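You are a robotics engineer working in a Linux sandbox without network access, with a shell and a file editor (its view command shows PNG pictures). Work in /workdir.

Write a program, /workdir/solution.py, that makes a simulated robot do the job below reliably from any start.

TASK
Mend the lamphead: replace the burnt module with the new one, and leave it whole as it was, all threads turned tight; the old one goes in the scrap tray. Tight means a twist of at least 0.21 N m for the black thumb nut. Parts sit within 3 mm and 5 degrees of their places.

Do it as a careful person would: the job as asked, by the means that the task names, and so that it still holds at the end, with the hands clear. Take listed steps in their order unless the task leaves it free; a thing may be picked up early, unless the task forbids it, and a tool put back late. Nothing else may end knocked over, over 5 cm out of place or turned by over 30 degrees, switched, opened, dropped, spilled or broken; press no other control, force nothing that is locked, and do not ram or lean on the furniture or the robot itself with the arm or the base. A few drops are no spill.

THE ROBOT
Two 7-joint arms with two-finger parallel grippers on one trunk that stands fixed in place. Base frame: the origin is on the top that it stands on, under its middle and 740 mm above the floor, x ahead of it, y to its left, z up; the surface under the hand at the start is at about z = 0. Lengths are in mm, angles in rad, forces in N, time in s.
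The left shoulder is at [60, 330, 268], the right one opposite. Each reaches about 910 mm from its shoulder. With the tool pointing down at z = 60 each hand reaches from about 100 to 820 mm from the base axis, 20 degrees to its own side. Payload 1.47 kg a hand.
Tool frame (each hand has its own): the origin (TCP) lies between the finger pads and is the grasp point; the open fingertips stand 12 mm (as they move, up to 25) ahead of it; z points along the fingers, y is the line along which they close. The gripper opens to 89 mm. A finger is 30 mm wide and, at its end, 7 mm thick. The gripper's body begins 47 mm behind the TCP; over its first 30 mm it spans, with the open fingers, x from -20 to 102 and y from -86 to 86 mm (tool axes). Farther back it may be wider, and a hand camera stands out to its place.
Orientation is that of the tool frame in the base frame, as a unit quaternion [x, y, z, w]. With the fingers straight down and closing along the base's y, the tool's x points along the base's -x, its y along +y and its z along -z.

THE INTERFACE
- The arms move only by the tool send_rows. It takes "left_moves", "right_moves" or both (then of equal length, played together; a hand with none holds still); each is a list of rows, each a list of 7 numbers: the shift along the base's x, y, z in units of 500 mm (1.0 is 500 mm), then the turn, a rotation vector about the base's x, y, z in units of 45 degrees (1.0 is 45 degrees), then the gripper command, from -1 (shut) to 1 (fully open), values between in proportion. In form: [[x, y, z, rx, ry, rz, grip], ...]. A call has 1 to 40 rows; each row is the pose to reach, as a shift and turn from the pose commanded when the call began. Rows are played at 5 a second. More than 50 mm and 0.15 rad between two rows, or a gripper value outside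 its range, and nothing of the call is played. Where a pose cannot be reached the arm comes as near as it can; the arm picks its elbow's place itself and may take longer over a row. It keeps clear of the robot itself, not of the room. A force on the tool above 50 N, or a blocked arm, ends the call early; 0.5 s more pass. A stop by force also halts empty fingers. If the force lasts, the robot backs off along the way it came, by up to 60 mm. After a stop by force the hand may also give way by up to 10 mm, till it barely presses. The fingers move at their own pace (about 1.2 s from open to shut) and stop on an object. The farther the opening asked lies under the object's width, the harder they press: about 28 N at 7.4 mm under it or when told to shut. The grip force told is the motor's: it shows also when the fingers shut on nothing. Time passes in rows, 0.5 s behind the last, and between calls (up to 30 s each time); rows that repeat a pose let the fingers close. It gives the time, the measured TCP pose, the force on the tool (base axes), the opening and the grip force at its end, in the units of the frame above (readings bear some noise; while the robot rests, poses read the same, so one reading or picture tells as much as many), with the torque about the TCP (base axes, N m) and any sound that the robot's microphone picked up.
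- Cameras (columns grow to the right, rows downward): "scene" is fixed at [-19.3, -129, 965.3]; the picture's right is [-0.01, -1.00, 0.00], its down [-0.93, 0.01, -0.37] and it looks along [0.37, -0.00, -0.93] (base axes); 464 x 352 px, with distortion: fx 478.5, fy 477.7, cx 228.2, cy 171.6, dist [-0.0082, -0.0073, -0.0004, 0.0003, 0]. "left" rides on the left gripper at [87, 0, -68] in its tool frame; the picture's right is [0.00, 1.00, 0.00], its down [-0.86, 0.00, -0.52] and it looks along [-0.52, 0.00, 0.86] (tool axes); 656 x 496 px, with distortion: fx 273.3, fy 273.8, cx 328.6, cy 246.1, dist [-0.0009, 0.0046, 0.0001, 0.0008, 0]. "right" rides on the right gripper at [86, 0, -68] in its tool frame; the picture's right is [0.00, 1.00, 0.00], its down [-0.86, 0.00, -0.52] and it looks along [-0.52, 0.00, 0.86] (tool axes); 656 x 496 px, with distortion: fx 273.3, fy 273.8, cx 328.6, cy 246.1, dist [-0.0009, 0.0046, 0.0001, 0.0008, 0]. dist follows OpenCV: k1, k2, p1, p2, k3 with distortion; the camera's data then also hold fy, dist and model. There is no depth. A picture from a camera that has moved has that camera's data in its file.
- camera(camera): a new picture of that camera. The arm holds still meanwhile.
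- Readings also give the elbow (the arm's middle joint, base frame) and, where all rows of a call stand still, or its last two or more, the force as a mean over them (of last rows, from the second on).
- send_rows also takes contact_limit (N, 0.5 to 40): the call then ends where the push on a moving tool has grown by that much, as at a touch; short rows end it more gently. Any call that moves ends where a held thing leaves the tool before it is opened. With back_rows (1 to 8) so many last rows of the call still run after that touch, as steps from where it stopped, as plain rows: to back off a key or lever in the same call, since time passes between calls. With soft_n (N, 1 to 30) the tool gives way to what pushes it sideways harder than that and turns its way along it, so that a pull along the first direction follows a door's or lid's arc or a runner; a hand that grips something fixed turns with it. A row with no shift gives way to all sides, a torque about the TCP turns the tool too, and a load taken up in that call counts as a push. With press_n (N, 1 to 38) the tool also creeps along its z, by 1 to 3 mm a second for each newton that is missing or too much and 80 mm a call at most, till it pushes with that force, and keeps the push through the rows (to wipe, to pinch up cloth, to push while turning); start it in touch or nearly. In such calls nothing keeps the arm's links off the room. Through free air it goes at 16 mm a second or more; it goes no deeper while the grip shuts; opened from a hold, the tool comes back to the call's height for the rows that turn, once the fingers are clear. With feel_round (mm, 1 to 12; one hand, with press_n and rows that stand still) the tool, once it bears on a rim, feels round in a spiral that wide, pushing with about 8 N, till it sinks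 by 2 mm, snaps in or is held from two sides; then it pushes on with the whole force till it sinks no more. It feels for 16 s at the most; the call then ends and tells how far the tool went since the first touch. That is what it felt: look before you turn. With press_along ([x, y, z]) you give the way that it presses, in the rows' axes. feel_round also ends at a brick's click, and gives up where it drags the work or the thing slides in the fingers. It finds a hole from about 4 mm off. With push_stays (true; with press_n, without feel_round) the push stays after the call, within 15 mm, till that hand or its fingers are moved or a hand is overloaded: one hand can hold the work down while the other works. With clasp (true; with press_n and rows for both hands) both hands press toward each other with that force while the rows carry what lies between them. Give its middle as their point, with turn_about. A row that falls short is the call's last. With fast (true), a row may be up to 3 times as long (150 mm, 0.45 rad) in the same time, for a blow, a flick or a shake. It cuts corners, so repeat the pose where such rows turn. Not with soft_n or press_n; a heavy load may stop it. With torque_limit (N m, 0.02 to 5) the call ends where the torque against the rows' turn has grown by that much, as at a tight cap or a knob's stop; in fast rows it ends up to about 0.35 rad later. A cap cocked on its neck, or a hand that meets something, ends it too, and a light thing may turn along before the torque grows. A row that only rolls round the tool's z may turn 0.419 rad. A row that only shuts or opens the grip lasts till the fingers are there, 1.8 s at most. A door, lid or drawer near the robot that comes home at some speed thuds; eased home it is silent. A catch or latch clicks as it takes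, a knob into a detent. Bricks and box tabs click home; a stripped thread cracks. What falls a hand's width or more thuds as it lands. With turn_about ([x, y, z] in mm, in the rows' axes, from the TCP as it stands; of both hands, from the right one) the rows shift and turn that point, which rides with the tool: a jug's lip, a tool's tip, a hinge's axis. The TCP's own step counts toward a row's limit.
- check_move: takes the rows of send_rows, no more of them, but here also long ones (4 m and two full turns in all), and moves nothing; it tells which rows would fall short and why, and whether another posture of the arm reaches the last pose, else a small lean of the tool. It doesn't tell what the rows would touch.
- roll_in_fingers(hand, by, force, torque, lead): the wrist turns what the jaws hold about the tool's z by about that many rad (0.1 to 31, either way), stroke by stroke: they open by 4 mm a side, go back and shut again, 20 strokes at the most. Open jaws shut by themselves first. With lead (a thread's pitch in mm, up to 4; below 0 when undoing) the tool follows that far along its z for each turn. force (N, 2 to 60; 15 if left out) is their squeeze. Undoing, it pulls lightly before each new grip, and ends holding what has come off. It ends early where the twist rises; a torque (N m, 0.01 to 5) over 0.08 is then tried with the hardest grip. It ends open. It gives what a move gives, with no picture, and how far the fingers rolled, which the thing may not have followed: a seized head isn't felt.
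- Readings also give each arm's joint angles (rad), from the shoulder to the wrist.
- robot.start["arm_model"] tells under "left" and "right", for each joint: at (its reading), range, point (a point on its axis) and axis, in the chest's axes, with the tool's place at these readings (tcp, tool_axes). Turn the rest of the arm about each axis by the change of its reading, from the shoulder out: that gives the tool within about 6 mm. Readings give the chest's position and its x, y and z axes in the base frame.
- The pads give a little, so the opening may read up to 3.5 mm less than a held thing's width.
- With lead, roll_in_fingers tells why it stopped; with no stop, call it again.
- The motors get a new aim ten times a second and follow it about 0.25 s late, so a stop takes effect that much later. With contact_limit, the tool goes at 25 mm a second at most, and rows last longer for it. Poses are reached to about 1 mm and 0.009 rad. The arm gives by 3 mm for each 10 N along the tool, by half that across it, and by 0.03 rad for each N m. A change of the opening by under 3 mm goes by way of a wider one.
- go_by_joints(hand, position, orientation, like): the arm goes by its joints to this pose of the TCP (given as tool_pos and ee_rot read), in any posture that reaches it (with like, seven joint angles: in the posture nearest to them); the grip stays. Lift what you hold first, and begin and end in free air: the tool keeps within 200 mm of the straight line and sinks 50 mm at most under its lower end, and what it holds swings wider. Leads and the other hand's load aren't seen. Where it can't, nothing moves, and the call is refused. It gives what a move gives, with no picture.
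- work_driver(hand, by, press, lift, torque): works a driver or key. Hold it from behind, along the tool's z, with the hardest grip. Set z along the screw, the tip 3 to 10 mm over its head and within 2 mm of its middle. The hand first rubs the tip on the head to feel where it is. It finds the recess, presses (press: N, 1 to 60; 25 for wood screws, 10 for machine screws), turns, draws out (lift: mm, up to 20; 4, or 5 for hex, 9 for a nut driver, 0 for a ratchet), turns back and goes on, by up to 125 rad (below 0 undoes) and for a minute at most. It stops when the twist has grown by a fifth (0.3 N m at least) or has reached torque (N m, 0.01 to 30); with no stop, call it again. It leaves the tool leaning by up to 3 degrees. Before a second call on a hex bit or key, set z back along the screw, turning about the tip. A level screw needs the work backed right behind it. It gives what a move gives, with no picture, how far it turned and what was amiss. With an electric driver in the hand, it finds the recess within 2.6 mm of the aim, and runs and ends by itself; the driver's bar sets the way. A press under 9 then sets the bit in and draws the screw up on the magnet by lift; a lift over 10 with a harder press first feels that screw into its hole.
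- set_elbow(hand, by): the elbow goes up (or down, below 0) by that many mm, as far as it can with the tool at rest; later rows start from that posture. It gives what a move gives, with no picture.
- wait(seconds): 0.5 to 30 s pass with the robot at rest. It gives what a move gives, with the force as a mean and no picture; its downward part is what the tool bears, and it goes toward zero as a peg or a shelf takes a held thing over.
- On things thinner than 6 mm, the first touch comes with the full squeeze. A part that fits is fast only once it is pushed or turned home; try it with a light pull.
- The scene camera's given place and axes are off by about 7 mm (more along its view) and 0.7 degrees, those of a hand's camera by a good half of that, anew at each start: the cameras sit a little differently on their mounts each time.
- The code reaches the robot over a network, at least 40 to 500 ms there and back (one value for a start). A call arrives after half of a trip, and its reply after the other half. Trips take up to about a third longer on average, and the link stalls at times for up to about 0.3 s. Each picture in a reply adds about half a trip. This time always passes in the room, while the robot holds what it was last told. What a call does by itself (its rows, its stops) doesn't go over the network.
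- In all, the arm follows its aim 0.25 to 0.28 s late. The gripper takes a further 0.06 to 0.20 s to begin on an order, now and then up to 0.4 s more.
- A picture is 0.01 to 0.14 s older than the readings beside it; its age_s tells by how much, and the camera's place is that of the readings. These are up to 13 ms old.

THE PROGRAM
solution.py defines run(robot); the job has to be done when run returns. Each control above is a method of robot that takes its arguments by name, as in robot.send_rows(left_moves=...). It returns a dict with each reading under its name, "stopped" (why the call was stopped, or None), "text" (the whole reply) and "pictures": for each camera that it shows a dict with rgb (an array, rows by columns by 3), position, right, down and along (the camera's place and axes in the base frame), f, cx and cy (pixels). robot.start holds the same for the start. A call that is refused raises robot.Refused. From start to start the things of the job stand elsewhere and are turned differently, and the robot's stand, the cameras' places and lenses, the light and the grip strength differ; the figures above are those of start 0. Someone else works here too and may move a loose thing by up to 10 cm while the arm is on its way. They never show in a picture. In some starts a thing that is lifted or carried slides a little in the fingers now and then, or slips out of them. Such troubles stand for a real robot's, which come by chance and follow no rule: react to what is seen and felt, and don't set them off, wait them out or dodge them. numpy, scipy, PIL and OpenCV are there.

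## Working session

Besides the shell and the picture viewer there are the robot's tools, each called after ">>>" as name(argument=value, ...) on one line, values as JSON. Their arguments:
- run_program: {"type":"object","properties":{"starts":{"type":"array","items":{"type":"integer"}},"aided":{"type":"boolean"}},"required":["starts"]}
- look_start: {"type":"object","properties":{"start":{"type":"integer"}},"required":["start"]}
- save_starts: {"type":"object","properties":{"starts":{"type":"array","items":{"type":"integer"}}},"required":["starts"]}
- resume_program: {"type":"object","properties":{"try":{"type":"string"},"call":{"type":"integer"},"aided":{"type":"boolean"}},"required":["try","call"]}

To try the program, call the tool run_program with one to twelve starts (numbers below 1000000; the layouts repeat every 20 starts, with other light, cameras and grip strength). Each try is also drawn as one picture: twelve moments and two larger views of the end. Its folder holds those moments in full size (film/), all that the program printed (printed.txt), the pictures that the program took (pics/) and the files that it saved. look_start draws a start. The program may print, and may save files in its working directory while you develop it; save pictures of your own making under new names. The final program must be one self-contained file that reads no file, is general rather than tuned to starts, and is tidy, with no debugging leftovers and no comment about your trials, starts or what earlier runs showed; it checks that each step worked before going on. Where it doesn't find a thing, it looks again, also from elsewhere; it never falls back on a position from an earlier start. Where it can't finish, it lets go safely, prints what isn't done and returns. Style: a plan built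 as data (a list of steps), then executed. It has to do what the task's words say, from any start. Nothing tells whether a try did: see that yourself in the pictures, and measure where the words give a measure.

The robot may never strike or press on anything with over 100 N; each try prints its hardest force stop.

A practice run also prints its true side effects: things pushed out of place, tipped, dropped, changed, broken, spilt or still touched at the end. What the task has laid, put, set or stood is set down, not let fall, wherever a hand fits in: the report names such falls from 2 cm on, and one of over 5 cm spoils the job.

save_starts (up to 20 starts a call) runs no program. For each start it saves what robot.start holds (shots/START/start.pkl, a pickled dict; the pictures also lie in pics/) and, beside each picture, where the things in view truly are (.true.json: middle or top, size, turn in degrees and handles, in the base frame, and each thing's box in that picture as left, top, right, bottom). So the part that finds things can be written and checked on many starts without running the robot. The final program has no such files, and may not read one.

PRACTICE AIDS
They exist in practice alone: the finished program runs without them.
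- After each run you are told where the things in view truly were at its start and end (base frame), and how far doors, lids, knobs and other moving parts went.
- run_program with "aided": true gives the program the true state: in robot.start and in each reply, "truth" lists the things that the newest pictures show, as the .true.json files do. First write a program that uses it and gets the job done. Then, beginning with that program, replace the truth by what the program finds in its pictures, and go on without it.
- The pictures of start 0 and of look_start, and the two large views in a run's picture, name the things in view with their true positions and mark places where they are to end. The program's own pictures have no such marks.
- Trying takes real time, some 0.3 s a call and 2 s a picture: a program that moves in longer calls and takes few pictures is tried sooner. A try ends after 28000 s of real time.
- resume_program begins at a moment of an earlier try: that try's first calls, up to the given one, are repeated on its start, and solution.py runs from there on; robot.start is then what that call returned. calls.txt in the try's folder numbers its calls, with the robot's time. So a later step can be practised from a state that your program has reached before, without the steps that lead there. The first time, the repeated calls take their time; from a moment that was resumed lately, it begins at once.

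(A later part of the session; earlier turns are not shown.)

```bash
cd /workdir; cat src/e_job.py
```

```text
# ---------------------------------------------------------------- the job

class Job:
    def __init__(self, robot):
        self.arms = [Arm(robot, "left"), Arm(robot, "right")]
        self.main, self.helper = self.arms
        self.bench = Bench()
        self.things = self.bench.things
        self.survey_shifts = cycle((0, 40, -40))

    # ---- getting about

    def travel(self, arm, goal, hover=0.0):
        """Go to the height `hover` over the goal, if there is a way there and on to the goal itself."""
        for _, route in self.bench.routes(arm, raised(goal, hover))[:4]:
            if arm.can_follow(route + [goal, raised(goal, HOVER + 20)] * bool(hover)):
                arm.go(*route, step=24 if arm.load else 36)
                if arm.elbow_sags:
                    arm.raise_elbow()
                return True
        return False

    def approach(self, arm, goals, hover=0.0):
        """Travel to the first of the goals that is in reach; gives that goal."""
        for goal in goals:
            self.park(self.helper if arm is self.main else self.main)
            if self.travel(arm, goal, hover):
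                return goal
        return None

    def reach(self, arm, goals, what, hover=0.0):
        goal = self.approach(arm, goals, hover)
        if goal is None:
            raise Trouble(f"the {arm.name} hand finds no way to {what}")
        return goal

    def park(self, arm):
        """Move a hand up and aside, out of the other's way."""
        if norm(gap(arm.pose, arm.parking)[:3]) > 20 and not self.travel(arm, arm.parking):
            arm.go(upright(arm.pose, arm.parking[2, 3]))
            if not self.travel(arm, arm.parking):
                arm.go_by_joints(arm.parking)

    # ---- looking

    def look_at(self, arm, pose, height, aside=0.0):
        """A picture of a place from about this height; aside turns the hand from its handiest heading."""
        radius = np.clip(apart(pose, arm.shoulder), 270, 590)
        stand = arm.shoulder @ frame(yaw=arm.bearing(pose)) @ frame(radius, 0, height)
        stand[0, 3] = max(stand[0, 3], 190)
        first = np.clip(arm.winding(arm.pose), -1.4, 1.4) + aside
        windings = [wrap(first + more, 4.6) for more in (0, -0.8, 0.8, -1.6, 1.6)]
        self.reach(arm, (arm.wound(stand, w) @ frame(x=25) for w in windings), "a view")
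        return arm.look()

    def sight(self, thing, view, reach):
        """Whether the view shows the thing lying flat near its last place; if so, its pose is renewed."""
        shape = thing.shape
        pose, score = upright(thing.pose, 0), 1.0
        if shape is not ON_EDGE:
            pose, score = search([view], shape, pose, reach, self.bench.screen([thing]))
        if score > 0.45:
            pose, score = refine_level([view], shape, pose)
        if score > 0.45:
            thing.pose = pose
        return score > 0.45

    def likeliest(self, thing, shape, views, around, reach, rejected=()):
        """The best match for a thing that shows this shape, on the table or on top of something."""
        screen = self.bench.screen([thing])

        def screened(eye, points):
            return np.any([screen(eye, points)] + [norm(points[..., :2] - pose[:2, 3], axis=-1) < 25 for pose in rejected], 0)

        floors = (0, 15, 35, 65, 95) if shape.is_plate else (0, 12.5) if shape.core else (0,)
        matches = [search(views, shape, upright(around, z), reach, screened) for z in floors]
        return max(matches, key=lambda match: match[1] - match[0][2, 3] / 600)

    def measure(self, thing, views, around):
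        """Whether close views show the thing, in any of its guises; if so, its pose is renewed."""
        fits = []
        for shape in thing.guises:
            pose, score = self.likeliest(thing, shape, views, around, 60 if shape.is_plate else 10)
            pose, support = refine_resting(views, shape, pose) if score > 0.3 and shape is not TRAY else (pose, score)
            fits.append((score * support * (pose[2, 3] > -2.5), shape, pose))
        quality, shape, pose = max(fits, key=lambda fit: fit[0])
        if quality > 0.3:
            thing.place, thing.shape, thing.pose = "table", shape, facing_top(views, pose) if shape is ON_EDGE else pose
        return quality > 0.3

    def seek(self, thing, arm):
        """Look for a loose thing round its last place, ever more widely; tells whether it was found."""
        rejected = []
        if not arm.load:
            arm.spread(89)
        for height, reach in ((170, 130), (220, 170), (260, 210), (260, 250), (300, 290), (300, 290)):
            view = self.look_at(arm, thing.pose, height, 1.5)
            pose, score = max((self.likeliest(thing, shape, [view], thing.pose, reach, rejected)
                               for shape in thing.guises if shape is not ON_EDGE), key=lambda match: match[1])
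            if score > 0.35:
                if self.measure(thing, [self.look_at(arm, pose, 130 + max(pose[2, 3], 20), 1.5) for _ in range(3)], pose):
                    return True
                rejected.append(pose)
        return False

    def find(self, thing, arm):
        if not self.seek(thing, arm):
            raise Trouble(f"the {thing.name} is nowhere to be seen")

    def retrace(self, thing):
        """Find a part that has got away: on the table, or else back on its seat if it was near there."""
        seat = self.bench.seat(thing)
        threaded = apart(thing.pose, seat) < 4 and seat[2, 3] + 1 < thing.pose[2, 3] < STUD_TOP - 3 and thing.shape.is_plate
        if threaded or not self.seek(thing, self.main):
            if apart(thing.pose, seat) > 120:
                raise Trouble(f"the {thing.name} is nowhere to be seen")
            thing.place, thing.shape, thing.pose = "lamp", thing.guises[0], seat

    def check_hold(self, arm, resting=False):
        """Measure how the load sits in the hand: while it rests, how far along; when lifted, how far it has slid down."""
        shape, view = replace(arm.load.shape, tone=arm.load.shape.shaded or arm.load.shape.tone), arm.look()
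        spread = (4, 0.1, 5, 0.002, 0.1, 0.003) if shape.is_plate else (4 if resting else 0.2, 0.01, 0.05 if resting else 5, 1e-5, 1e-5, 1e-5)
        square = frame(*arm.hold[:3, 3]) @ twist([0, 0, 0, *carry(frame(yaw=yaw_of(arm.hold)), lean_of(arm.hold))])
        pose, support = max((refine([view], shape, raised(view.hand @ square, -drop), spread, reach=16)
                             for drop in (0, 10)[:2 - resting]), key=lambda fit: round(fit[1] * 5))
        if support > 0.35:
            arm.hold = inv(view.hand) @ pose @ inv(square) @ arm.hold
            arm.check_load()
        return support > 0.35

    # ---- picking up and setting down

    def grasps(self, arm, thing, leans, shifts):
        """Poses of the open hand round a loose thing that touch nothing else."""
        shape = thing.shape
        for along, up in shifts:
            for lean in leans:
                low = max(shape.grip - fingertip(shape.width) + up, 15 * np.sin(abs(lean)))
                tips = twist([along, 0, low, 0, lean, 0]) @ frame(z=fingertip(shape.width))
                hands = [thing.pose @ frame(yaw=turn) @ tips for turn in shape.turns()]
                hands = [hand for hand in arm.handy(hands) if self.bench.is_clear(hand, shape.width + 22, [thing])]
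                yield from hands[:3]

    def pick_up(self, thing, arm, grasp):
        """Go down round a loose thing, shut the fingers on it and lift it a little."""
        arm.settle(raised(grasp, 22), 0.7)
        if arm.feel_to(grasp, 4):
            thing.place = "lost"
            raise Trouble(f"the fingers met something beside the {thing.name}")
        if arm.pose[2, 3] > grasp[2, 3] + 0.8:
            arm.feel_to(grasp, 4)
        arm.close_on(thing)
        if thing.shape is thing.guises[0]:
            self.check_hold(arm, resting=True)
        arm.lift(12)

    def take(self, thing, arm, leans=(0,), shifts=((0, 0),)):
        """Pick a loose thing up; False where this hand cannot get at it."""
        shape = thing.shape
        for _ in range(5):
            arm.spread(shape.width + 22)
            grasp = self.approach(arm, self.grasps(arm, thing, leans, shifts), HOVER)
            if grasp is None:
                return False
            expected = thing.pose
            if lies_flat(expected) and not self.sight(thing, arm.look(), 110):
                self.find(thing, arm)
                if thing.shape is not shape:
                    break
            elif apart(expected, thing.pose) < 8 and abs(yaw_of(inv(expected) @ thing.pose)) < 0.15:
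                self.pick_up(thing, arm, thing.pose @ inv(expected) @ grasp)
                return True
        raise Trouble(f"the {thing.name} does not keep its place")

    def hand_over(self, thing, taker):
        """Move a thing that the taker cannot grasp squarely to a place where it can."""
        giver = self.helper if taker is self.main else self.main
        leans = (0.25, -0.25, 0.45, -0.45)
        alongs = (0, 35, -35, 65, -65) if thing.shape.is_plate else (0, 7, -7)
        shifts = [(along, up) for up in (0, 3.5) for along in alongs]
        for arm, manner in ((taker, (0,)), (giver, (0,)), (taker, leans), (giver, leans)):
            if self.take(thing, arm, manner, shifts):
                return self.lay_aside(arm, taker)
        raise Trouble(f"neither hand can get at the {thing.name}")

    def turn_over(self, thing):
        """Give a toppled module a quarter turn: grasp it leaning one way and set it down leaning the other."""
        arm = self.main
        arm.spread(thing.shape.width + 22)
        for grasp, shape, pose in self.bench.tippings(arm, thing, thing.pose):
            if self.approach(arm, [grasp], HOVER) is not None:
                self.pick_up(thing, arm, grasp)
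                thing.shape, arm.hold = shape, inv(grasp) @ pose
                arm.check_load()
                return self.lay_aside(arm, arm)
        self.hand_over(thing, arm)

    def fetch(self, thing, arm):
        """Get a loose thing squarely into this hand."""
        if thing.place == "lost":
            self.retrace(thing)
        if thing.place == "lamp":
            return self.unscrew(thing) if thing.shape is NUT else self.lift_off(thing)
        for _ in range(6):
            if thing.shape is not thing.guises[0]:
                self.turn_over(thing)
            elif lies_flat(thing.pose) and self.take(thing, arm):
                return
            else:
                self.hand_over(thing, arm)
        raise Trouble(f"the {arm.name} hand cannot get at the {thing.name}")

    def set_down(self, arm, hand, place):
        """Lower the load by touch to where it should rest, and let go of it there."""
        thing, floor = arm.load, TRAY_FLOOR if place == "tray" else 0
        on_fingertips = floor + fingertip(arm.opening)
        arm.settle(raised(hand, arm.pose[2, 3] - hand[2, 3]), 1.5)
        arm.feel_to(raised(hand, max(-4, on_fingertips - 1.5 - hand[2, 3])), 3, step=3)
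        if arm.pose[2, 3] > max(hand[2, 3], on_fingertips) + 8:
            if place == "table":
                self.bench.block(hand, thing.shape)
            raise Trouble(f"the {thing.name} met something on the way down")
        arm.release(place)
        thing.pose = upright(thing.pose, floor)
        arm.go(raised(arm.pose, HOVER + 10))

    def lay_aside(self, arm, taker):
        """Set the load down on the table: a nut at its end of the rest if that is free, all else on any free place."""
        thing, bench, hands = arm.load, self.bench, []
        if thing.shape is NUT and not bench.heights(bench.rest_for(thing)[None, :3, 3], 30).any():
            hands = arm.handy([bench.rest_for(thing) @ frame(yaw=turn) @ inv(arm.hold) for turn in NUT.turns()])
            hands = [hand for hand in hands if bench.is_clear(hand, NUT.width + 24, [thing])][:4]
        hand = self.approach(arm, hands, hover=20)
        if hand is None:
            hand = self.reach(arm, bench.spots(arm, taker), f"a free place for the {thing.name}", hover=20)
        spot = hand @ arm.hold
        if thing.shape.is_plate:
            self.check_hold(arm)
        self.set_down(arm, spot @ inv(arm.hold), "table")
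        if not self.sight(thing, arm.look(), 60):
            self.find(thing, arm)

    def check_rest(self):
        """Whether the nuts lie ready as a rest for a plate; one that has strayed is laid back."""
        arm, bench = self.main, self.bench
        view = self.look_at(arm, bench.rest, 180)
        for nut in bench.nuts:
            if nut.place == "lost" or not self.sight(nut, view, 110):
                self.find(nut, arm)
        for nut in bench.nuts:
            if apart(nut.pose, bench.rest_for(nut)) > 8:
                self.fetch(nut, arm)
                self.lay_aside(arm, arm)
        return all(apart(nut.pose, bench.rest_for(nut)) < 8 for nut in bench.nuts)

    def grip_deeper(self, arm):
        """Lay a plate across the two nuts for a moment, so that the fingers can take it with more than their tips."""
        thing = arm.load
        hands = arm.handy([self.bench.rest @ frame(z=NUT.height, yaw=turn) @ inv(arm.hold) for turn in thing.shape.turns()])
        hands = [hand for hand in hands if self.bench.is_clear(raised(hand, -UNDERCUT), thing.shape.width + 14, [thing])]
        hand = self.approach(arm, sorted(hands, key=lambda hand: abs(arm.turn_to(hand))), hover=20)
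        if hand is None:
            return
        lying = hand @ arm.hold
        self.check_hold(arm)
        hand = lying @ inv(arm.hold)
        arm.settle(raised(hand, 12), 1.0)
        if arm.feel_to(raised(hand, -5), 3) and abs(self.underside() - NUT.height) < 4:
            arm.release("table")
            thing.pose = upright(thing.pose, NUT.height)
            arm.feel_to(upright(arm.pose, NUT.height + thing.shape.grip - UNDERCUT), 4)
            arm.close_on(thing)
            self.check_hold(arm, resting=True)
        arm.lift(15)

    # ---- at the lamphead

    def lower_over(self, thing, hands):
        """Bring the open fingers round a part that sits in the lamphead."""
        arm = self.main
        arm.spread(thing.shape.width + (16 if thing.shape is NUT else 24))
        grasp = self.reach(arm, hands, f"the {thing.name}", hover=20)
        arm.settle(raised(grasp, 20), 0.5)
        if arm.feel_to(grasp, 5):
            raise Trouble(f"the fingers met something beside the {thing.name}")

    def across_lamp(self, poses):
        """Of a part's poses, those at which the fingers close across the lamphead."""
        return [pose for pose in poses if abs(np.sin(yaw_of(pose) - yaw_of(self.bench.lamp))) < 0.5]

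    def lift_off(self, thing):
        arm = self.main
        hands = [thing.pose @ frame(z=thing.shape.grip - UNDERCUT * thing.shape.is_plate, yaw=turn) for turn in thing.shape.turns()]
        self.lower_over(thing, arm.handy(self.across_lamp(hands)))
        arm.close_on(thing)
< truncated lines 297-338 >
...m both sides and find the things on it."""
        bench, views, shift = self.bench, [], next(self.survey_shifts)
        for arm in self.arms:
            arm.go(upright(arm.pose, arm.parking[2, 3]))
        for arm in self.arms:
            self.park(arm)
        for arm in self.arms:
            own = [arm.look()]
            for x, y, yaw in ((350, 330, -PI / 2), (350, 100, PI), (300, 50, PI / 2)):
                if self.approach(arm, [frame(x + shift, y * arm.side, arm.parking[2, 3], yaw * arm.side)]) is not None:
                    own.append(arm.look())
            arm.camera.learn_table(own)
            views += own
        bare = np.any([(value > 0.5) & seen for value, seen in (overhead(view, "table", GROUND) for view in views)], 0)
        bare = ~ndimage.binary_opening(~bare)
        leaflet, score = find_leaflet(GROUND, bare)
        back = GROUND[bare.mean(1) > 0.2, 0, 0].max(initial=600)
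        bench.fixtures = [(frame(back + WALL.length / 2), WALL)] + [(leaflet, LEAFLET)] * int(score > 0.7)
        for name, z in (("hood", self.things["hood"].seat[1]), ("scrap tray", 0), ("new module", 0)):
            thing = self.things[name]
            pose, score = search(views, thing.shape, frame(350, 0, z, -PI / 2), 620, bench.screen([thing]) if not z else None)
            if score < 0.35:
                raise Trouble(f"the {name} is nowhere to be seen")
            thing.pose = pose
            if z:
                bench.set_lamp(pose)
        bench.bare = bare | (bench.heights(GROUND, 30) > 0)
        module = self.things["new module"].pose
        self.main, self.helper = sorted(self.arms, key=lambda arm: apart(arm.shoulder, bench.lamp) + 0.1 * apart(arm.shoulder, module))

    def measure_lamp(self):
        """Find the lamphead's exact pose, and the camera's error with it, from views all round the hood."""
        arm, hood = self.main, self.things["hood"]
        arm.spread(89)
        views = []
        wide = [frame(60 * (-1) ** (i // 2), 0, 200, i * PI / 4) for i in range(8)]
        close = [frame(0, 0, 150 if i % 2 else 112, i * PI / 2) for i in range(4)]
        for stands, order in ((wide, 1), (close, -1)):
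            hands = [self.bench.lamp @ stand for stand in stands]
            for hand in sorted(arm.handy(hands), key=lambda hand: order * arm.winding(hand)):
                if self.approach(arm, [hand]) is not None:
                    views.append(arm.look())
            if len(views) < 4:
                raise Trouble("too few views of the lamphead are in reach")
            pose, support = refine_level(views, HOOD, hood.pose, reach=16, calibrate=True)
            if support < 0.6:
                raise Trouble("the hood's outline does not fit the pictures")
            self.bench.set_lamp(pose)
        arm.camera.doubt = 0.01

    def choose_rest(self):
        """Pick the place for the nuts, close to the lamphead."""
        places = self.bench.places(self.things["hood"], self.main, self.main, 0)
        if not places:
            raise Trouble("there is no room on the table")
        self.bench.rest = places[0][1]

    def remove(self, name):
        """Take a nut or a plate off the lamphead and lay it on the table."""
        thing = self.things[name]
        if thing.place == "lost":
            self.retrace(thing)
        if thing.place != "table":
            self.fetch(thing, self.main)
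            self.lay_aside(self.main, self.main)
        elif not lies_flat(thing.pose):
            self.hand_over(thing, self.main)

    def nest_brightness(self):
        """How white the tops of the three modules are."""
        arm, lamp = self.main, self.bench.lamp
        arm.spread(70)
        self.reach(arm, arm.handy([lamp @ frame(z=150, yaw=yaw) @ frame(x=45) for yaw in np.arange(4) * PI / 2]), "a view of the modules")
        view = arm.look()
        rim = np.array([(x, y, NEST_FLOOR + MODULE.height) for x in (-13, 0, 13) for y in (-13, 0, 13) if x or y])
        return [np.median(view.sample(view.measure("white"), carry(lamp @ frame(x), rim))) for x in NESTS]

    def spot_burnt(self):
        whiteness = self.nest_brightness()
        darkest, second = np.sort(whiteness)[:2]
        if darkest > 0.2 or second < 0.5:
            raise Trouble("the modules do not show which one is burnt")
        burnt = self.things["burnt module"]
        burnt.seat = self.things["new module"].seat = (NESTS[int(np.argmin(whiteness))], NEST_FLOOR)
        burnt.pose = self.bench.seat(burnt)

    def over_tray_floor(self, view, pose):
        """Whether the view shows the scrap tray all round this place."""
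        value, seen = overhead(view, TRAY.tone, carry(upright(pose, TRAY_FLOOR), disc(60).outline()[0]))
        return seen.sum() > 8 and np.mean(value[seen] > 0.3) > 0.7

    def lies_in_tray(self, view):
        """Whether the view shows the burnt module in the scrap tray."""
        tray = self.things["scrap tray"].pose
        pose, score = search([view], SCRAPPED, upright(tray, TRAY_FLOOR), 40,
                             lambda eye, points: TRAY.depth(*np.moveaxis(carry(inv(tray), points), -1, 0)[:2]) > 0)
        return score > 0.3 and self.over_tray_floor(view, pose)

    def scrap(self, name):
        """Take the burnt module out and set it down in the scrap tray."""
        thing, tray = self.things[name], self.things["scrap tray"]
        if thing.place == "lost" and apart(thing.pose, tray.pose) < 150:
            nearest = min(self.arms, key=lambda arm: apart(arm.shoulder, tray.pose))
            self.find(tray, nearest)
            if self.lies_in_tray(self.look_at(nearest, tray.pose, 110)):
                thing.place, thing.pose = "tray", tray.pose
                return
        for arm in (self.main, self.helper):
            if self.main.load:
                self.lay_aside(self.main, arm)
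            self.fetch(thing, arm)
            for _ in range(3):
                floors = [tray.pose @ frame(z=TRAY_FLOOR, yaw=turn) @ inv(arm.hold) for turn in np.arange(8) * PI / 4]
                hand = self.approach(arm, arm.handy(floors)[:3], hover=50)
                if hand is None:
                    break
                if self.over_tray_floor(arm.look(), tray.pose):
                    self.set_down(arm, hand, "tray")
                    if self.lies_in_tray(arm.look()):
                        return
                    thing.place = "lost"
                    raise Trouble(f"the {name} is not to be seen in the tray")
                self.find(tray, arm)
        raise Trouble("neither hand can get at the scrap tray")

    def nest(self, name):
        """Set the new module into the empty nest."""
        arm, thing = self.main, self.things[name]
        self.remove(name)
        self.fetch(thing, arm)
        hands = [self.bench.seat(thing) @ frame(yaw=turn) @ inv(arm.hold) for turn in MODULE.turns()]
        seats = [hand @ arm.hold for hand in arm.handy(self.across_lamp(hands))]
        seat = self.bring_over_seat(thing, seats, NEST_FLOOR + MODULE.height)
        hand = seat @ inv(arm.hold)
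        arm.settle(raised(hand, MODULE.height + 4))
        arm.feel_to(raised(hand, -3), 4, step=2.5)
        if NEST_FLOOR + 1.5 < self.underside() < NEST_FLOOR + 7:
            arm.move(arm.pose, press_n=8, feel_round=3)
        if self.underside() > NEST_FLOOR + 2.5:
            raise Trouble(f"the {name} does not go down into its nest")
        arm.release("lamp")
        thing.pose = seat
        arm.lift(35)
        thing.pose, support = refine_level([arm.look()], MODULE, seat)
        if support < 0.45 or apart(thing.pose, seat) > 1.8 or abs(yaw_of(inv(seat) @ thing.pose)) > 0.06:
            raise Trouble(f"the {name} does not sit squarely in its nest")

    def stack(self, name):
        """Thread a plate onto the two studs and lower it to its seat, if it can be the way round it was."""
        arm, thing = self.main, self.things[name]
        self.remove(name)
        ready = self.check_rest()
        self.fetch(thing, arm)
        if ready:
            self.grip_deeper(arm)
        seats = [self.bench.seat(thing) @ frame(yaw=turn) for turn in thing.shape.turns()]
        seat = self.bring_over_seat(thing, [seat for seat in seats if arm.handy([seat @ inv(arm.hold)])], STUD_TOP)
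        for along, across in ((0, 0), (0, 0), (1.2, 0), (-1.2, 0), (0, 1.2), (0, -1.2)):
            hand = seat @ frame(along, across) @ inv(arm.hold)
            arm.settle(raised(hand, STUD_TOP + 4 - thing.seat[1]))
            arm.feel_to(raised(hand, STUD_TOP - 8 - thing.seat[1]), 9, step=2)
            height = STUD_TOP + 1
            while thing.seat[1] + 0.8 < self.underside() < height - 2.5:
                height = self.underside()
                arm.feel_to(raised(arm.pose, thing.seat[1] - 3 - height), 9)
            if self.underside() < thing.seat[1] + 2.2:
                arm.release("lamp")
                thing.pose = seat
                return arm.lift(18)
            arm.lift(STUD_TOP + 14 - self.underside())
            if not self.check_hold(arm):
                break
        raise Trouble(f"the {name} does not go onto the studs")

    def start_nut(self, nut):
        """Set a nut onto the beginning of its stud's thread."""
        arm = self.main
        self.fetch(nut, arm)
        seat = self.bring_over_seat(nut, [hand @ arm.hold for hand in self.at_stud(nut)], STUD_TOP)
        over = upright(self.bench.seat(nut), STUD_TOP + 3) @ frame(yaw=yaw_of(seat) - yaw_of(self.bench.lamp))
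        for along, across in ((0, 0), (0.9, 0), (-0.9, 0), (0, 0.9), (0, -0.9), (1.8, 0), (-1.8, 0)):
            hand = over @ frame(along, across) @ inv(arm.hold)
            arm.settle(hand, 0.3)
            arm.feel_to(raised(hand, -13), 5, step=1.5)
            if self.underside() < STUD_TOP - 4.5:
                nut.place, nut.pose, arm.load = "lamp", upright(over, self.underside()), None
                return
            arm.lift(hand[2, 3] - arm.pose[2, 3])
        raise Trouble(f"the {nut.name} does not go onto its stud")

    def screw_on(self, name):
        """Put a nut on its stud and turn it down until it is tight on the hood."""
        arm, nut = self.main, self.things[name]
        self.remove(name)
        self.start_nut(nut)
        left, stopped = (STUD_TOP - 4 - nut.seat[1]) / THREAD_PITCH * 2 * PI, ""
        for _ in range(7):
            rolled, stopped = arm.roll(float(np.clip(left, 1, 31)), TIGHT)
            left -= rolled
            if stopped or left < 0.5:
                break
        if "torque" not in stopped:
            raise Trouble(f"the {name} did not come tight ({stopped or 'the twist never rose'})")
        arm.lift(25)
        self.unwind(arm)
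        seat = self.bench.seat(nut)
        nut.pose, support = refine([arm.look()], NUT, raised(seat, 1), (0.2, 0.2, 4, 1e-5, 1e-5, 1e-5), reach=12)
        if support < 0.35 or nut.pose[2, 3] > seat[2, 3] + 2.5:
            raise Trouble(f"the {name} has stopped short of the hood")

    def check_tight(self, name):
        """Try a nut once more: it must bear the full twist without turning on."""
        arm, nut = self.main, self.things[name]
        self.lower_over(nut, self.at_stud(nut))
        for _ in range(3):
            rolled, stopped = arm.roll(1.5, TIGHT)
            if "torque" in stopped and rolled < 0.25:
                arm.lift(25)
                return self.unwind(arm)
        raise Trouble(f"the {name} does not bear the twist")

    def inspect(self):
        """See that the hood sits in its place."""
        hood = self.things["hood"]
        self.main.spread(89)
        views = [self.look_at(self.main, hood.pose, 190, aside) for aside in (0, 1.5)]
        pose, support = refine(views, HOOD, self.bench.seat(hood), (3, 3, 3, 1e-5, 0.03, 0.05))
        miss = gap(self.bench.seat(hood), pose)
        if support < 0.6 or norm(miss[:3]) > 2.5 or norm(miss[3:]) > 0.04:
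            raise Trouble("the hood does not sit in its place")

    def clear_hands(self):
        for arm in self.arms:
            self.park(arm)

    # ---- after trouble

    def recover(self):
        """Get the hands free of the work, and empty, so that the step can begin anew."""
        for arm in self.arms:
            if not arm.load and arm.opening < 5:
                arm.set_fingers(40)
            on_lamp = arm.load and self.bench.heights(arm.pose[None, :3, 3], 20)[0] > 50
            height = max(20, STUD_TOP + 10 - (arm.pose @ arm.hold)[2, 3]) if on_lamp else 25
            if arm.pose[2, 3] < 150 and arm.can_follow([raised(arm.pose, height)]):
                arm.lift(height)
            if arm.load:
                self.lay_aside(arm, self.main)

    def let_go(self):
        """Put down whatever is held where it is, and move the hands off."""
        for arm in self.arms:
            if arm.load:
                arm.feel_to(raised(arm.pose, -(arm.pose @ arm.hold)[2, 3] - 5), 3)
                arm.release("lost")
        self.clear_hands()


PLAN = [
    ("find the things on the table", Job.survey),
    ("measure the lamphead", Job.measure_lamp),
    ("choose a place for the nuts", Job.choose_rest),
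    ("unscrew the first nut", Job.remove, "first nut"),
    ("unscrew the second nut", Job.remove, "second nut"),
    ("take the hood off", Job.remove, "hood"),
    ("take the lens plate off", Job.remove, "lens plate"),
    ("take the reflector off", Job.remove, "reflector"),
    ("tell which module is burnt", Job.spot_burnt),
    ("put the burnt module in the scrap tray", Job.scrap, "burnt module"),
    ("set the new module in", Job.nest, "new module"),
    ("put the reflector back", Job.stack, "reflector"),
    ("put the lens plate back", Job.stack, "lens plate"),
    ("put the hood back", Job.stack, "hood"),
    ("screw the first nut on", Job.screw_on, "first nut"),
    ("screw the second nut on", Job.screw_on, "second nut"),
    ("check that the first nut is tight", Job.check_tight, "first nut"),
    ("check that the second nut is tight", Job.check_tight, "second nut"),
    ("look the lamphead over", Job.inspect),
    ("move the hands clear", Job.clear_hands),
]
ATTEMPTS = 6


def attempt(robot, what, action, *arguments):
    """Whether an action went through; says what was amiss if not."""
    try:
        action(*arguments)
    except (Trouble, robot.Refused) as trouble:
        print(f"{what}: {trouble}")
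        return False
    return True


def run(robot):
    job = Job(robot)
    for number, (what, step, *arguments) in enumerate(PLAN):
        for _ in range(ATTEMPTS):
            if attempt(robot, what, step, job, *arguments):
                break
            any(attempt(robot, "free the hands", job.recover) for _ in range(3))
        else:
            attempt(robot, "let go", job.let_go)
            print("Not done: " + "; ".join(what for what, *_ in PLAN[number:]))
            return
    print("Done: the lamphead is mended, both nuts are tight and the burnt module is in the scrap tray.")
```

```bash
cd /workdir; sed -n 290,342p src/e_job.py; cat src/c_arm.py
```

```text
        return [pose for pose in poses if abs(np.sin(yaw_of(pose) - yaw_of(self.bench.lamp))) < 0.5]

    def lift_off(self, thing):
        arm = self.main
        hands = [thing.pose @ frame(z=thing.shape.grip - UNDERCUT * thing.shape.is_plate, yaw=turn) for turn in thing.shape.turns()]
        self.lower_over(thing, arm.handy(self.across_lamp(hands)))
        arm.close_on(thing)
        arm.lift(STUD_TOP + 8 - thing.pose[2, 3] if thing.shape.is_plate else 22)

    def at_stud(self, nut):
        """Poses of the hand round a nut that sits on its stud."""
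        grasp = self.bench.seat(nut) @ frame(z=NUT.grip)
        return [self.main.wound(grasp, winding) for winding in (0, 0.7, -0.7, 1.4, -1.4)]

    def unscrew(self, nut):
        arm = self.main
        self.lower_over(nut, self.at_stud(nut))
        for _ in range(7):
            _, stopped = arm.roll(-31, torque=0.6)
            if stopped and abs(arm.opening - NUT.width) < 3:
                nut.pose = arm.pose @ frame(z=NUT_FREE - arm.pose[2, 3])
                arm.take_up(nut)
                arm.lift(16)
                return self.unwind(arm)
            if stopped:
                break
        raise Trouble(f"the {nut.name} does not come off ({stopped or 'it turns on and on'})")

    def unwind(self, arm):
        """Turn the wrist back after rolling and bring the elbow up again."""
        self.approach(arm, [arm.wound(arm.pose, 0)])
        arm.raise_elbow()

    def bring_over_seat(self, thing, seats, entry):
        """Carry the load to just over the height `entry` at its seat; gives the pose that it is to have."""
        arm = self.main
        hands = [upright(seat, entry) @ inv(arm.hold) for seat in seats]
        seat = self.reach(arm, hands, f"the seat of the {thing.name}", hover=12) @ arm.hold
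        if not self.check_hold(arm) or thing.shape is NUT and arm.hold[2, 3] < -NUT.grip - 5:
            raise Trouble(f"the {thing.name} has slid in the fingers")
        return upright(seat, thing.seat[1])

    def underside(self):
        return (self.main.pose @ self.main.hold)[2, 3]

    # ---- the steps of the plan

    def survey(self):
        """Look the table over from both sides and find the things on it."""
        bench, views, shift = self.bench, [], next(self.survey_shifts)
        for arm in self.arms:
            arm.go(upright(arm.pose, arm.parking[2, 3]))
        for arm in self.arms:

# ---------------------------------------------------------------- moving

def gripper_points(opening):
    """Points on the underside of the gripper, its camera and the wrist, in the hand's frame."""
    inner, tip = opening / 2, fingertip(opening)
    profile = ((0, -tip), (8, -tip), (15, 0), (28, 18), (35, 33))
    fingers = [(x, side * (inner + y), z) for x in (-15, 0, 15) for side in (-1, 1) for y, z in profile]
    return np.r_[fingers, slab(-20, 20, inner + 42, 47), slab(-104, -20, 25, 47),
                 slab(-110, 45, 75, 77), slab(-80, 80, 80, 170)]


class Arm:
    def __init__(self, robot, name):
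        self.robot, self.name, self.reply = robot, name, robot.start
        self.side = 1 if name == "left" else -1
        self.shoulder = frame(60, 330 * self.side)
        self.parking = frame(330, 600 * self.side, 380, -self.side * PI / 2)
        self.camera = Camera(inv(self.pose) @ camera_pose(robot.start["pictures"][name]))
        self.grip = 1.0
        self.load = None      # the thing that it holds
        self.hold = None      # and that thing's pose in the hand

    def read(self, key):
        return np.array(self.reply[f"{self.name}_{key}"], float)

    @property
    def pose(self):
        pose = frame(*self.read("tool_pos"))
        pose[:3, :3] = Rotation.from_quat(self.read("ee_rot")).as_matrix() * (-1, 1, -1)
        return pose

    @property
    def opening(self):
        return float(self.read("opening"))

    @property
    def elbow_sags(self):
        return self.read("elbow")[2] < 470

    def look(self):
        return View(self.camera, self.robot.camera(camera=self.name)["pictures"][self.name], self.pose, self.opening)

    def bearing(self, pose):
        x, y = (pose - self.shoulder)[:2, 3]
        return np.arctan2(y, x)

    def winding(self, pose):
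        """How far the wrist is wound at a pose: 0 with the camera away from the shoulder."""
        return wrap(self.bearing(pose) - yaw_of(pose) + PI)

    def wound(self, pose, winding):
        """The upright hand at this place with the wrist wound so far."""
        return frame(*pose[:3, 3], self.bearing(pose) + PI - winding)

    def turn_to(self, goal):
        """The turn about the upright that leads to the goal without passing the wrist's end."""
        here, joint = self.pose, -self.side * self.read("joint angles")[6]
        winding = joint + wrap(self.winding(here) - joint)
        return wrap(self.bearing(goal) - self.bearing(here)) + winding - self.winding(goal)

    def handy(self, poses):
        """Those of the poses that the wrist allows, the handiest first."""
        poses = [pose for pose in poses if abs(self.winding(pose)) < 2.75 and apart(pose, self.shoulder) < 780]
        return sorted(poses, key=lambda pose: abs(self.winding(pose)) + 0.3 * abs(self.turn_to(pose)))

    def rows(self, start, poses):
        rows, turn = [], np.zeros(3)
        for pose in poses:
            shift, short = np.split(gap(start, pose), 2)
            long = short * (1 - 2 * PI / (norm(short) + 1e-9))
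            turn = long if norm(long - turn) < norm(short - turn) and norm(turn) > 1 else short
            rows.append([*(shift / 500).tolist(), *(turn / (PI / 4)).tolist(), self.grip])
        return {f"{self.name}_moves": rows}

    def can_follow(self, poses):
        try:
            return "fall short" not in self.robot.check_move(**self.rows(self.pose, poses))["text"]
        except self.robot.Refused:
            return False

    def move(self, *waypoints, step=30.0, **limits):
        """Go through the waypoints; gives why the move was stopped, if it was."""
        poses = [self.pose]
        for goal in waypoints:
            start, way = poses[-1], gap(poses[-1], goal)
            count = int(max(norm(way[:3]) / step, norm(way[3:]) / 0.14)) + 1
            poses += [shifted(start, way * (i + 1) / count) for i in range(count)]
        poses.append(poses[-1])
        for first in range(0, len(poses) - 1, 21):
            self.reply = self.robot.send_rows(**self.rows(poses[first], poses[first + 1:first + 22]), **limits)
            self.check_load()
            if self.reply["stopped"]:
                return self.reply["stopped"]
            miss = gap(self.pose, poses[first:first + 22][-1])
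            if norm(miss[:3]) > 10 or norm(miss[3:]) > 0.1:
                raise Trouble(f"the {self.name} hand fell short of its goal")
        return None

    def go(self, *waypoints, **manner):
        """A move through free air."""
        stopped = self.move(*waypoints, **manner)
        if stopped:
            raise Trouble(f"the {self.name} hand was stopped: {stopped}")

    def go_by_joints(self, goal):
        """Swing to a pose in free air, back into a posture like the first."""
        turn = Rotation.from_matrix(goal[:3, :3] * (-1, 1, -1))
        self.reply = self.robot.go_by_joints(hand=self.name, position=goal[:3, 3].tolist(), orientation=turn.as_quat().tolist(),
                                             like=[*self.robot.start[f"{self.name}_joint angles"][:6], 0.0])

    def settle(self, goal, tolerance=0.35):
        """Go to a pose close by, and correct until the readings agree with it."""
        for gain in (1.0, 0.8, 0.8, 0.7, 0.7, 0.6):
            miss = gap(self.pose, goal)
            if norm(miss * (1, 1, 0.4, 30, 60, 90)) < tolerance * 1.4:
                return
            self.go(shifted(self.pose, miss * gain), step=12)

    def feel_to(self, goal, limit, step=4.0):
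        """Move slowly toward a pose; tells whether a touch ended the move."""
        return bool(self.move(goal, step=step, contact_limit=limit))

    def lift(self, height):
        """Draw the hand straight up, easing past whatever rubs."""
        top = self.pose[2, 3] + height
        for _ in range(4):
            if not self.feel_to(raised(self.pose, top - self.pose[2, 3]), 14, step=5):
                return
        raise Trouble(f"the {self.name} hand is caught and cannot rise")

    def spread(self, opening):
        """Ask for an opening; the fingers follow during the next move."""
        self.grip = float(np.clip(opening / 44.5 - 1, -1, 1))

    def set_fingers(self, opening):
        self.spread(opening)
        self.reply = self.robot.send_rows(**self.rows(self.pose, [self.pose] * 3))

    def close_on(self, thing):
        self.set_fingers(0)
        if abs(self.opening - thing.shape.width + 0.5) > 3:
            found, thing.place = self.opening, "lost"
            self.set_fingers(thing.shape.width + 16)
            raise Trouble(f"the fingers shut to {found:.0f} mm, not on the {thing.name}")
        self.take_up(thing)

    def take_up(self, thing):
        """Note that the thing is held; the pads have centred it and turned it square to them."""
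        hold = inv(self.pose) @ thing.pose
        square = wrap(yaw_of(hold), thing.shape.symmetry) if thing.shape.symmetry else 0
        self.hold = frame(yaw=-square) @ hold
        self.hold[1, 3] = 0
        self.load, thing.place = thing, "hand"

    def release(self, place):
        thing, self.load = self.load, None
        thing.place, thing.pose = place, self.pose @ self.hold
        self.set_fingers(thing.shape.width + 14)

    def check_load(self):
        thing = self.load
        if thing:
            thing.pose = self.pose @ self.hold
            if self.opening < thing.shape.width - 5:
                self.load, thing.place = None, "lost"
                raise Trouble(f"the {thing.name} slipped out of the fingers")

    def roll(self, by, torque):
        """Turn a nut along its thread; gives how far the fingers rolled and why they stopped."""
        self.reply = self.robot.roll_in_fingers(hand=self.name, by=by, force=15, torque=torque,
                                                lead=float(np.copysign(THREAD_PITCH, by)))
        self.spread(self.opening if self.opening > NUT.width + 4 else 0)
        return abs(self.reply.get("fingers rolled", 0)), self.reply["stopped"] or ""

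    def raise_elbow(self):
        self.reply = self.robot.set_elbow(hand=self.name, by=300)
        self.check_load()
```

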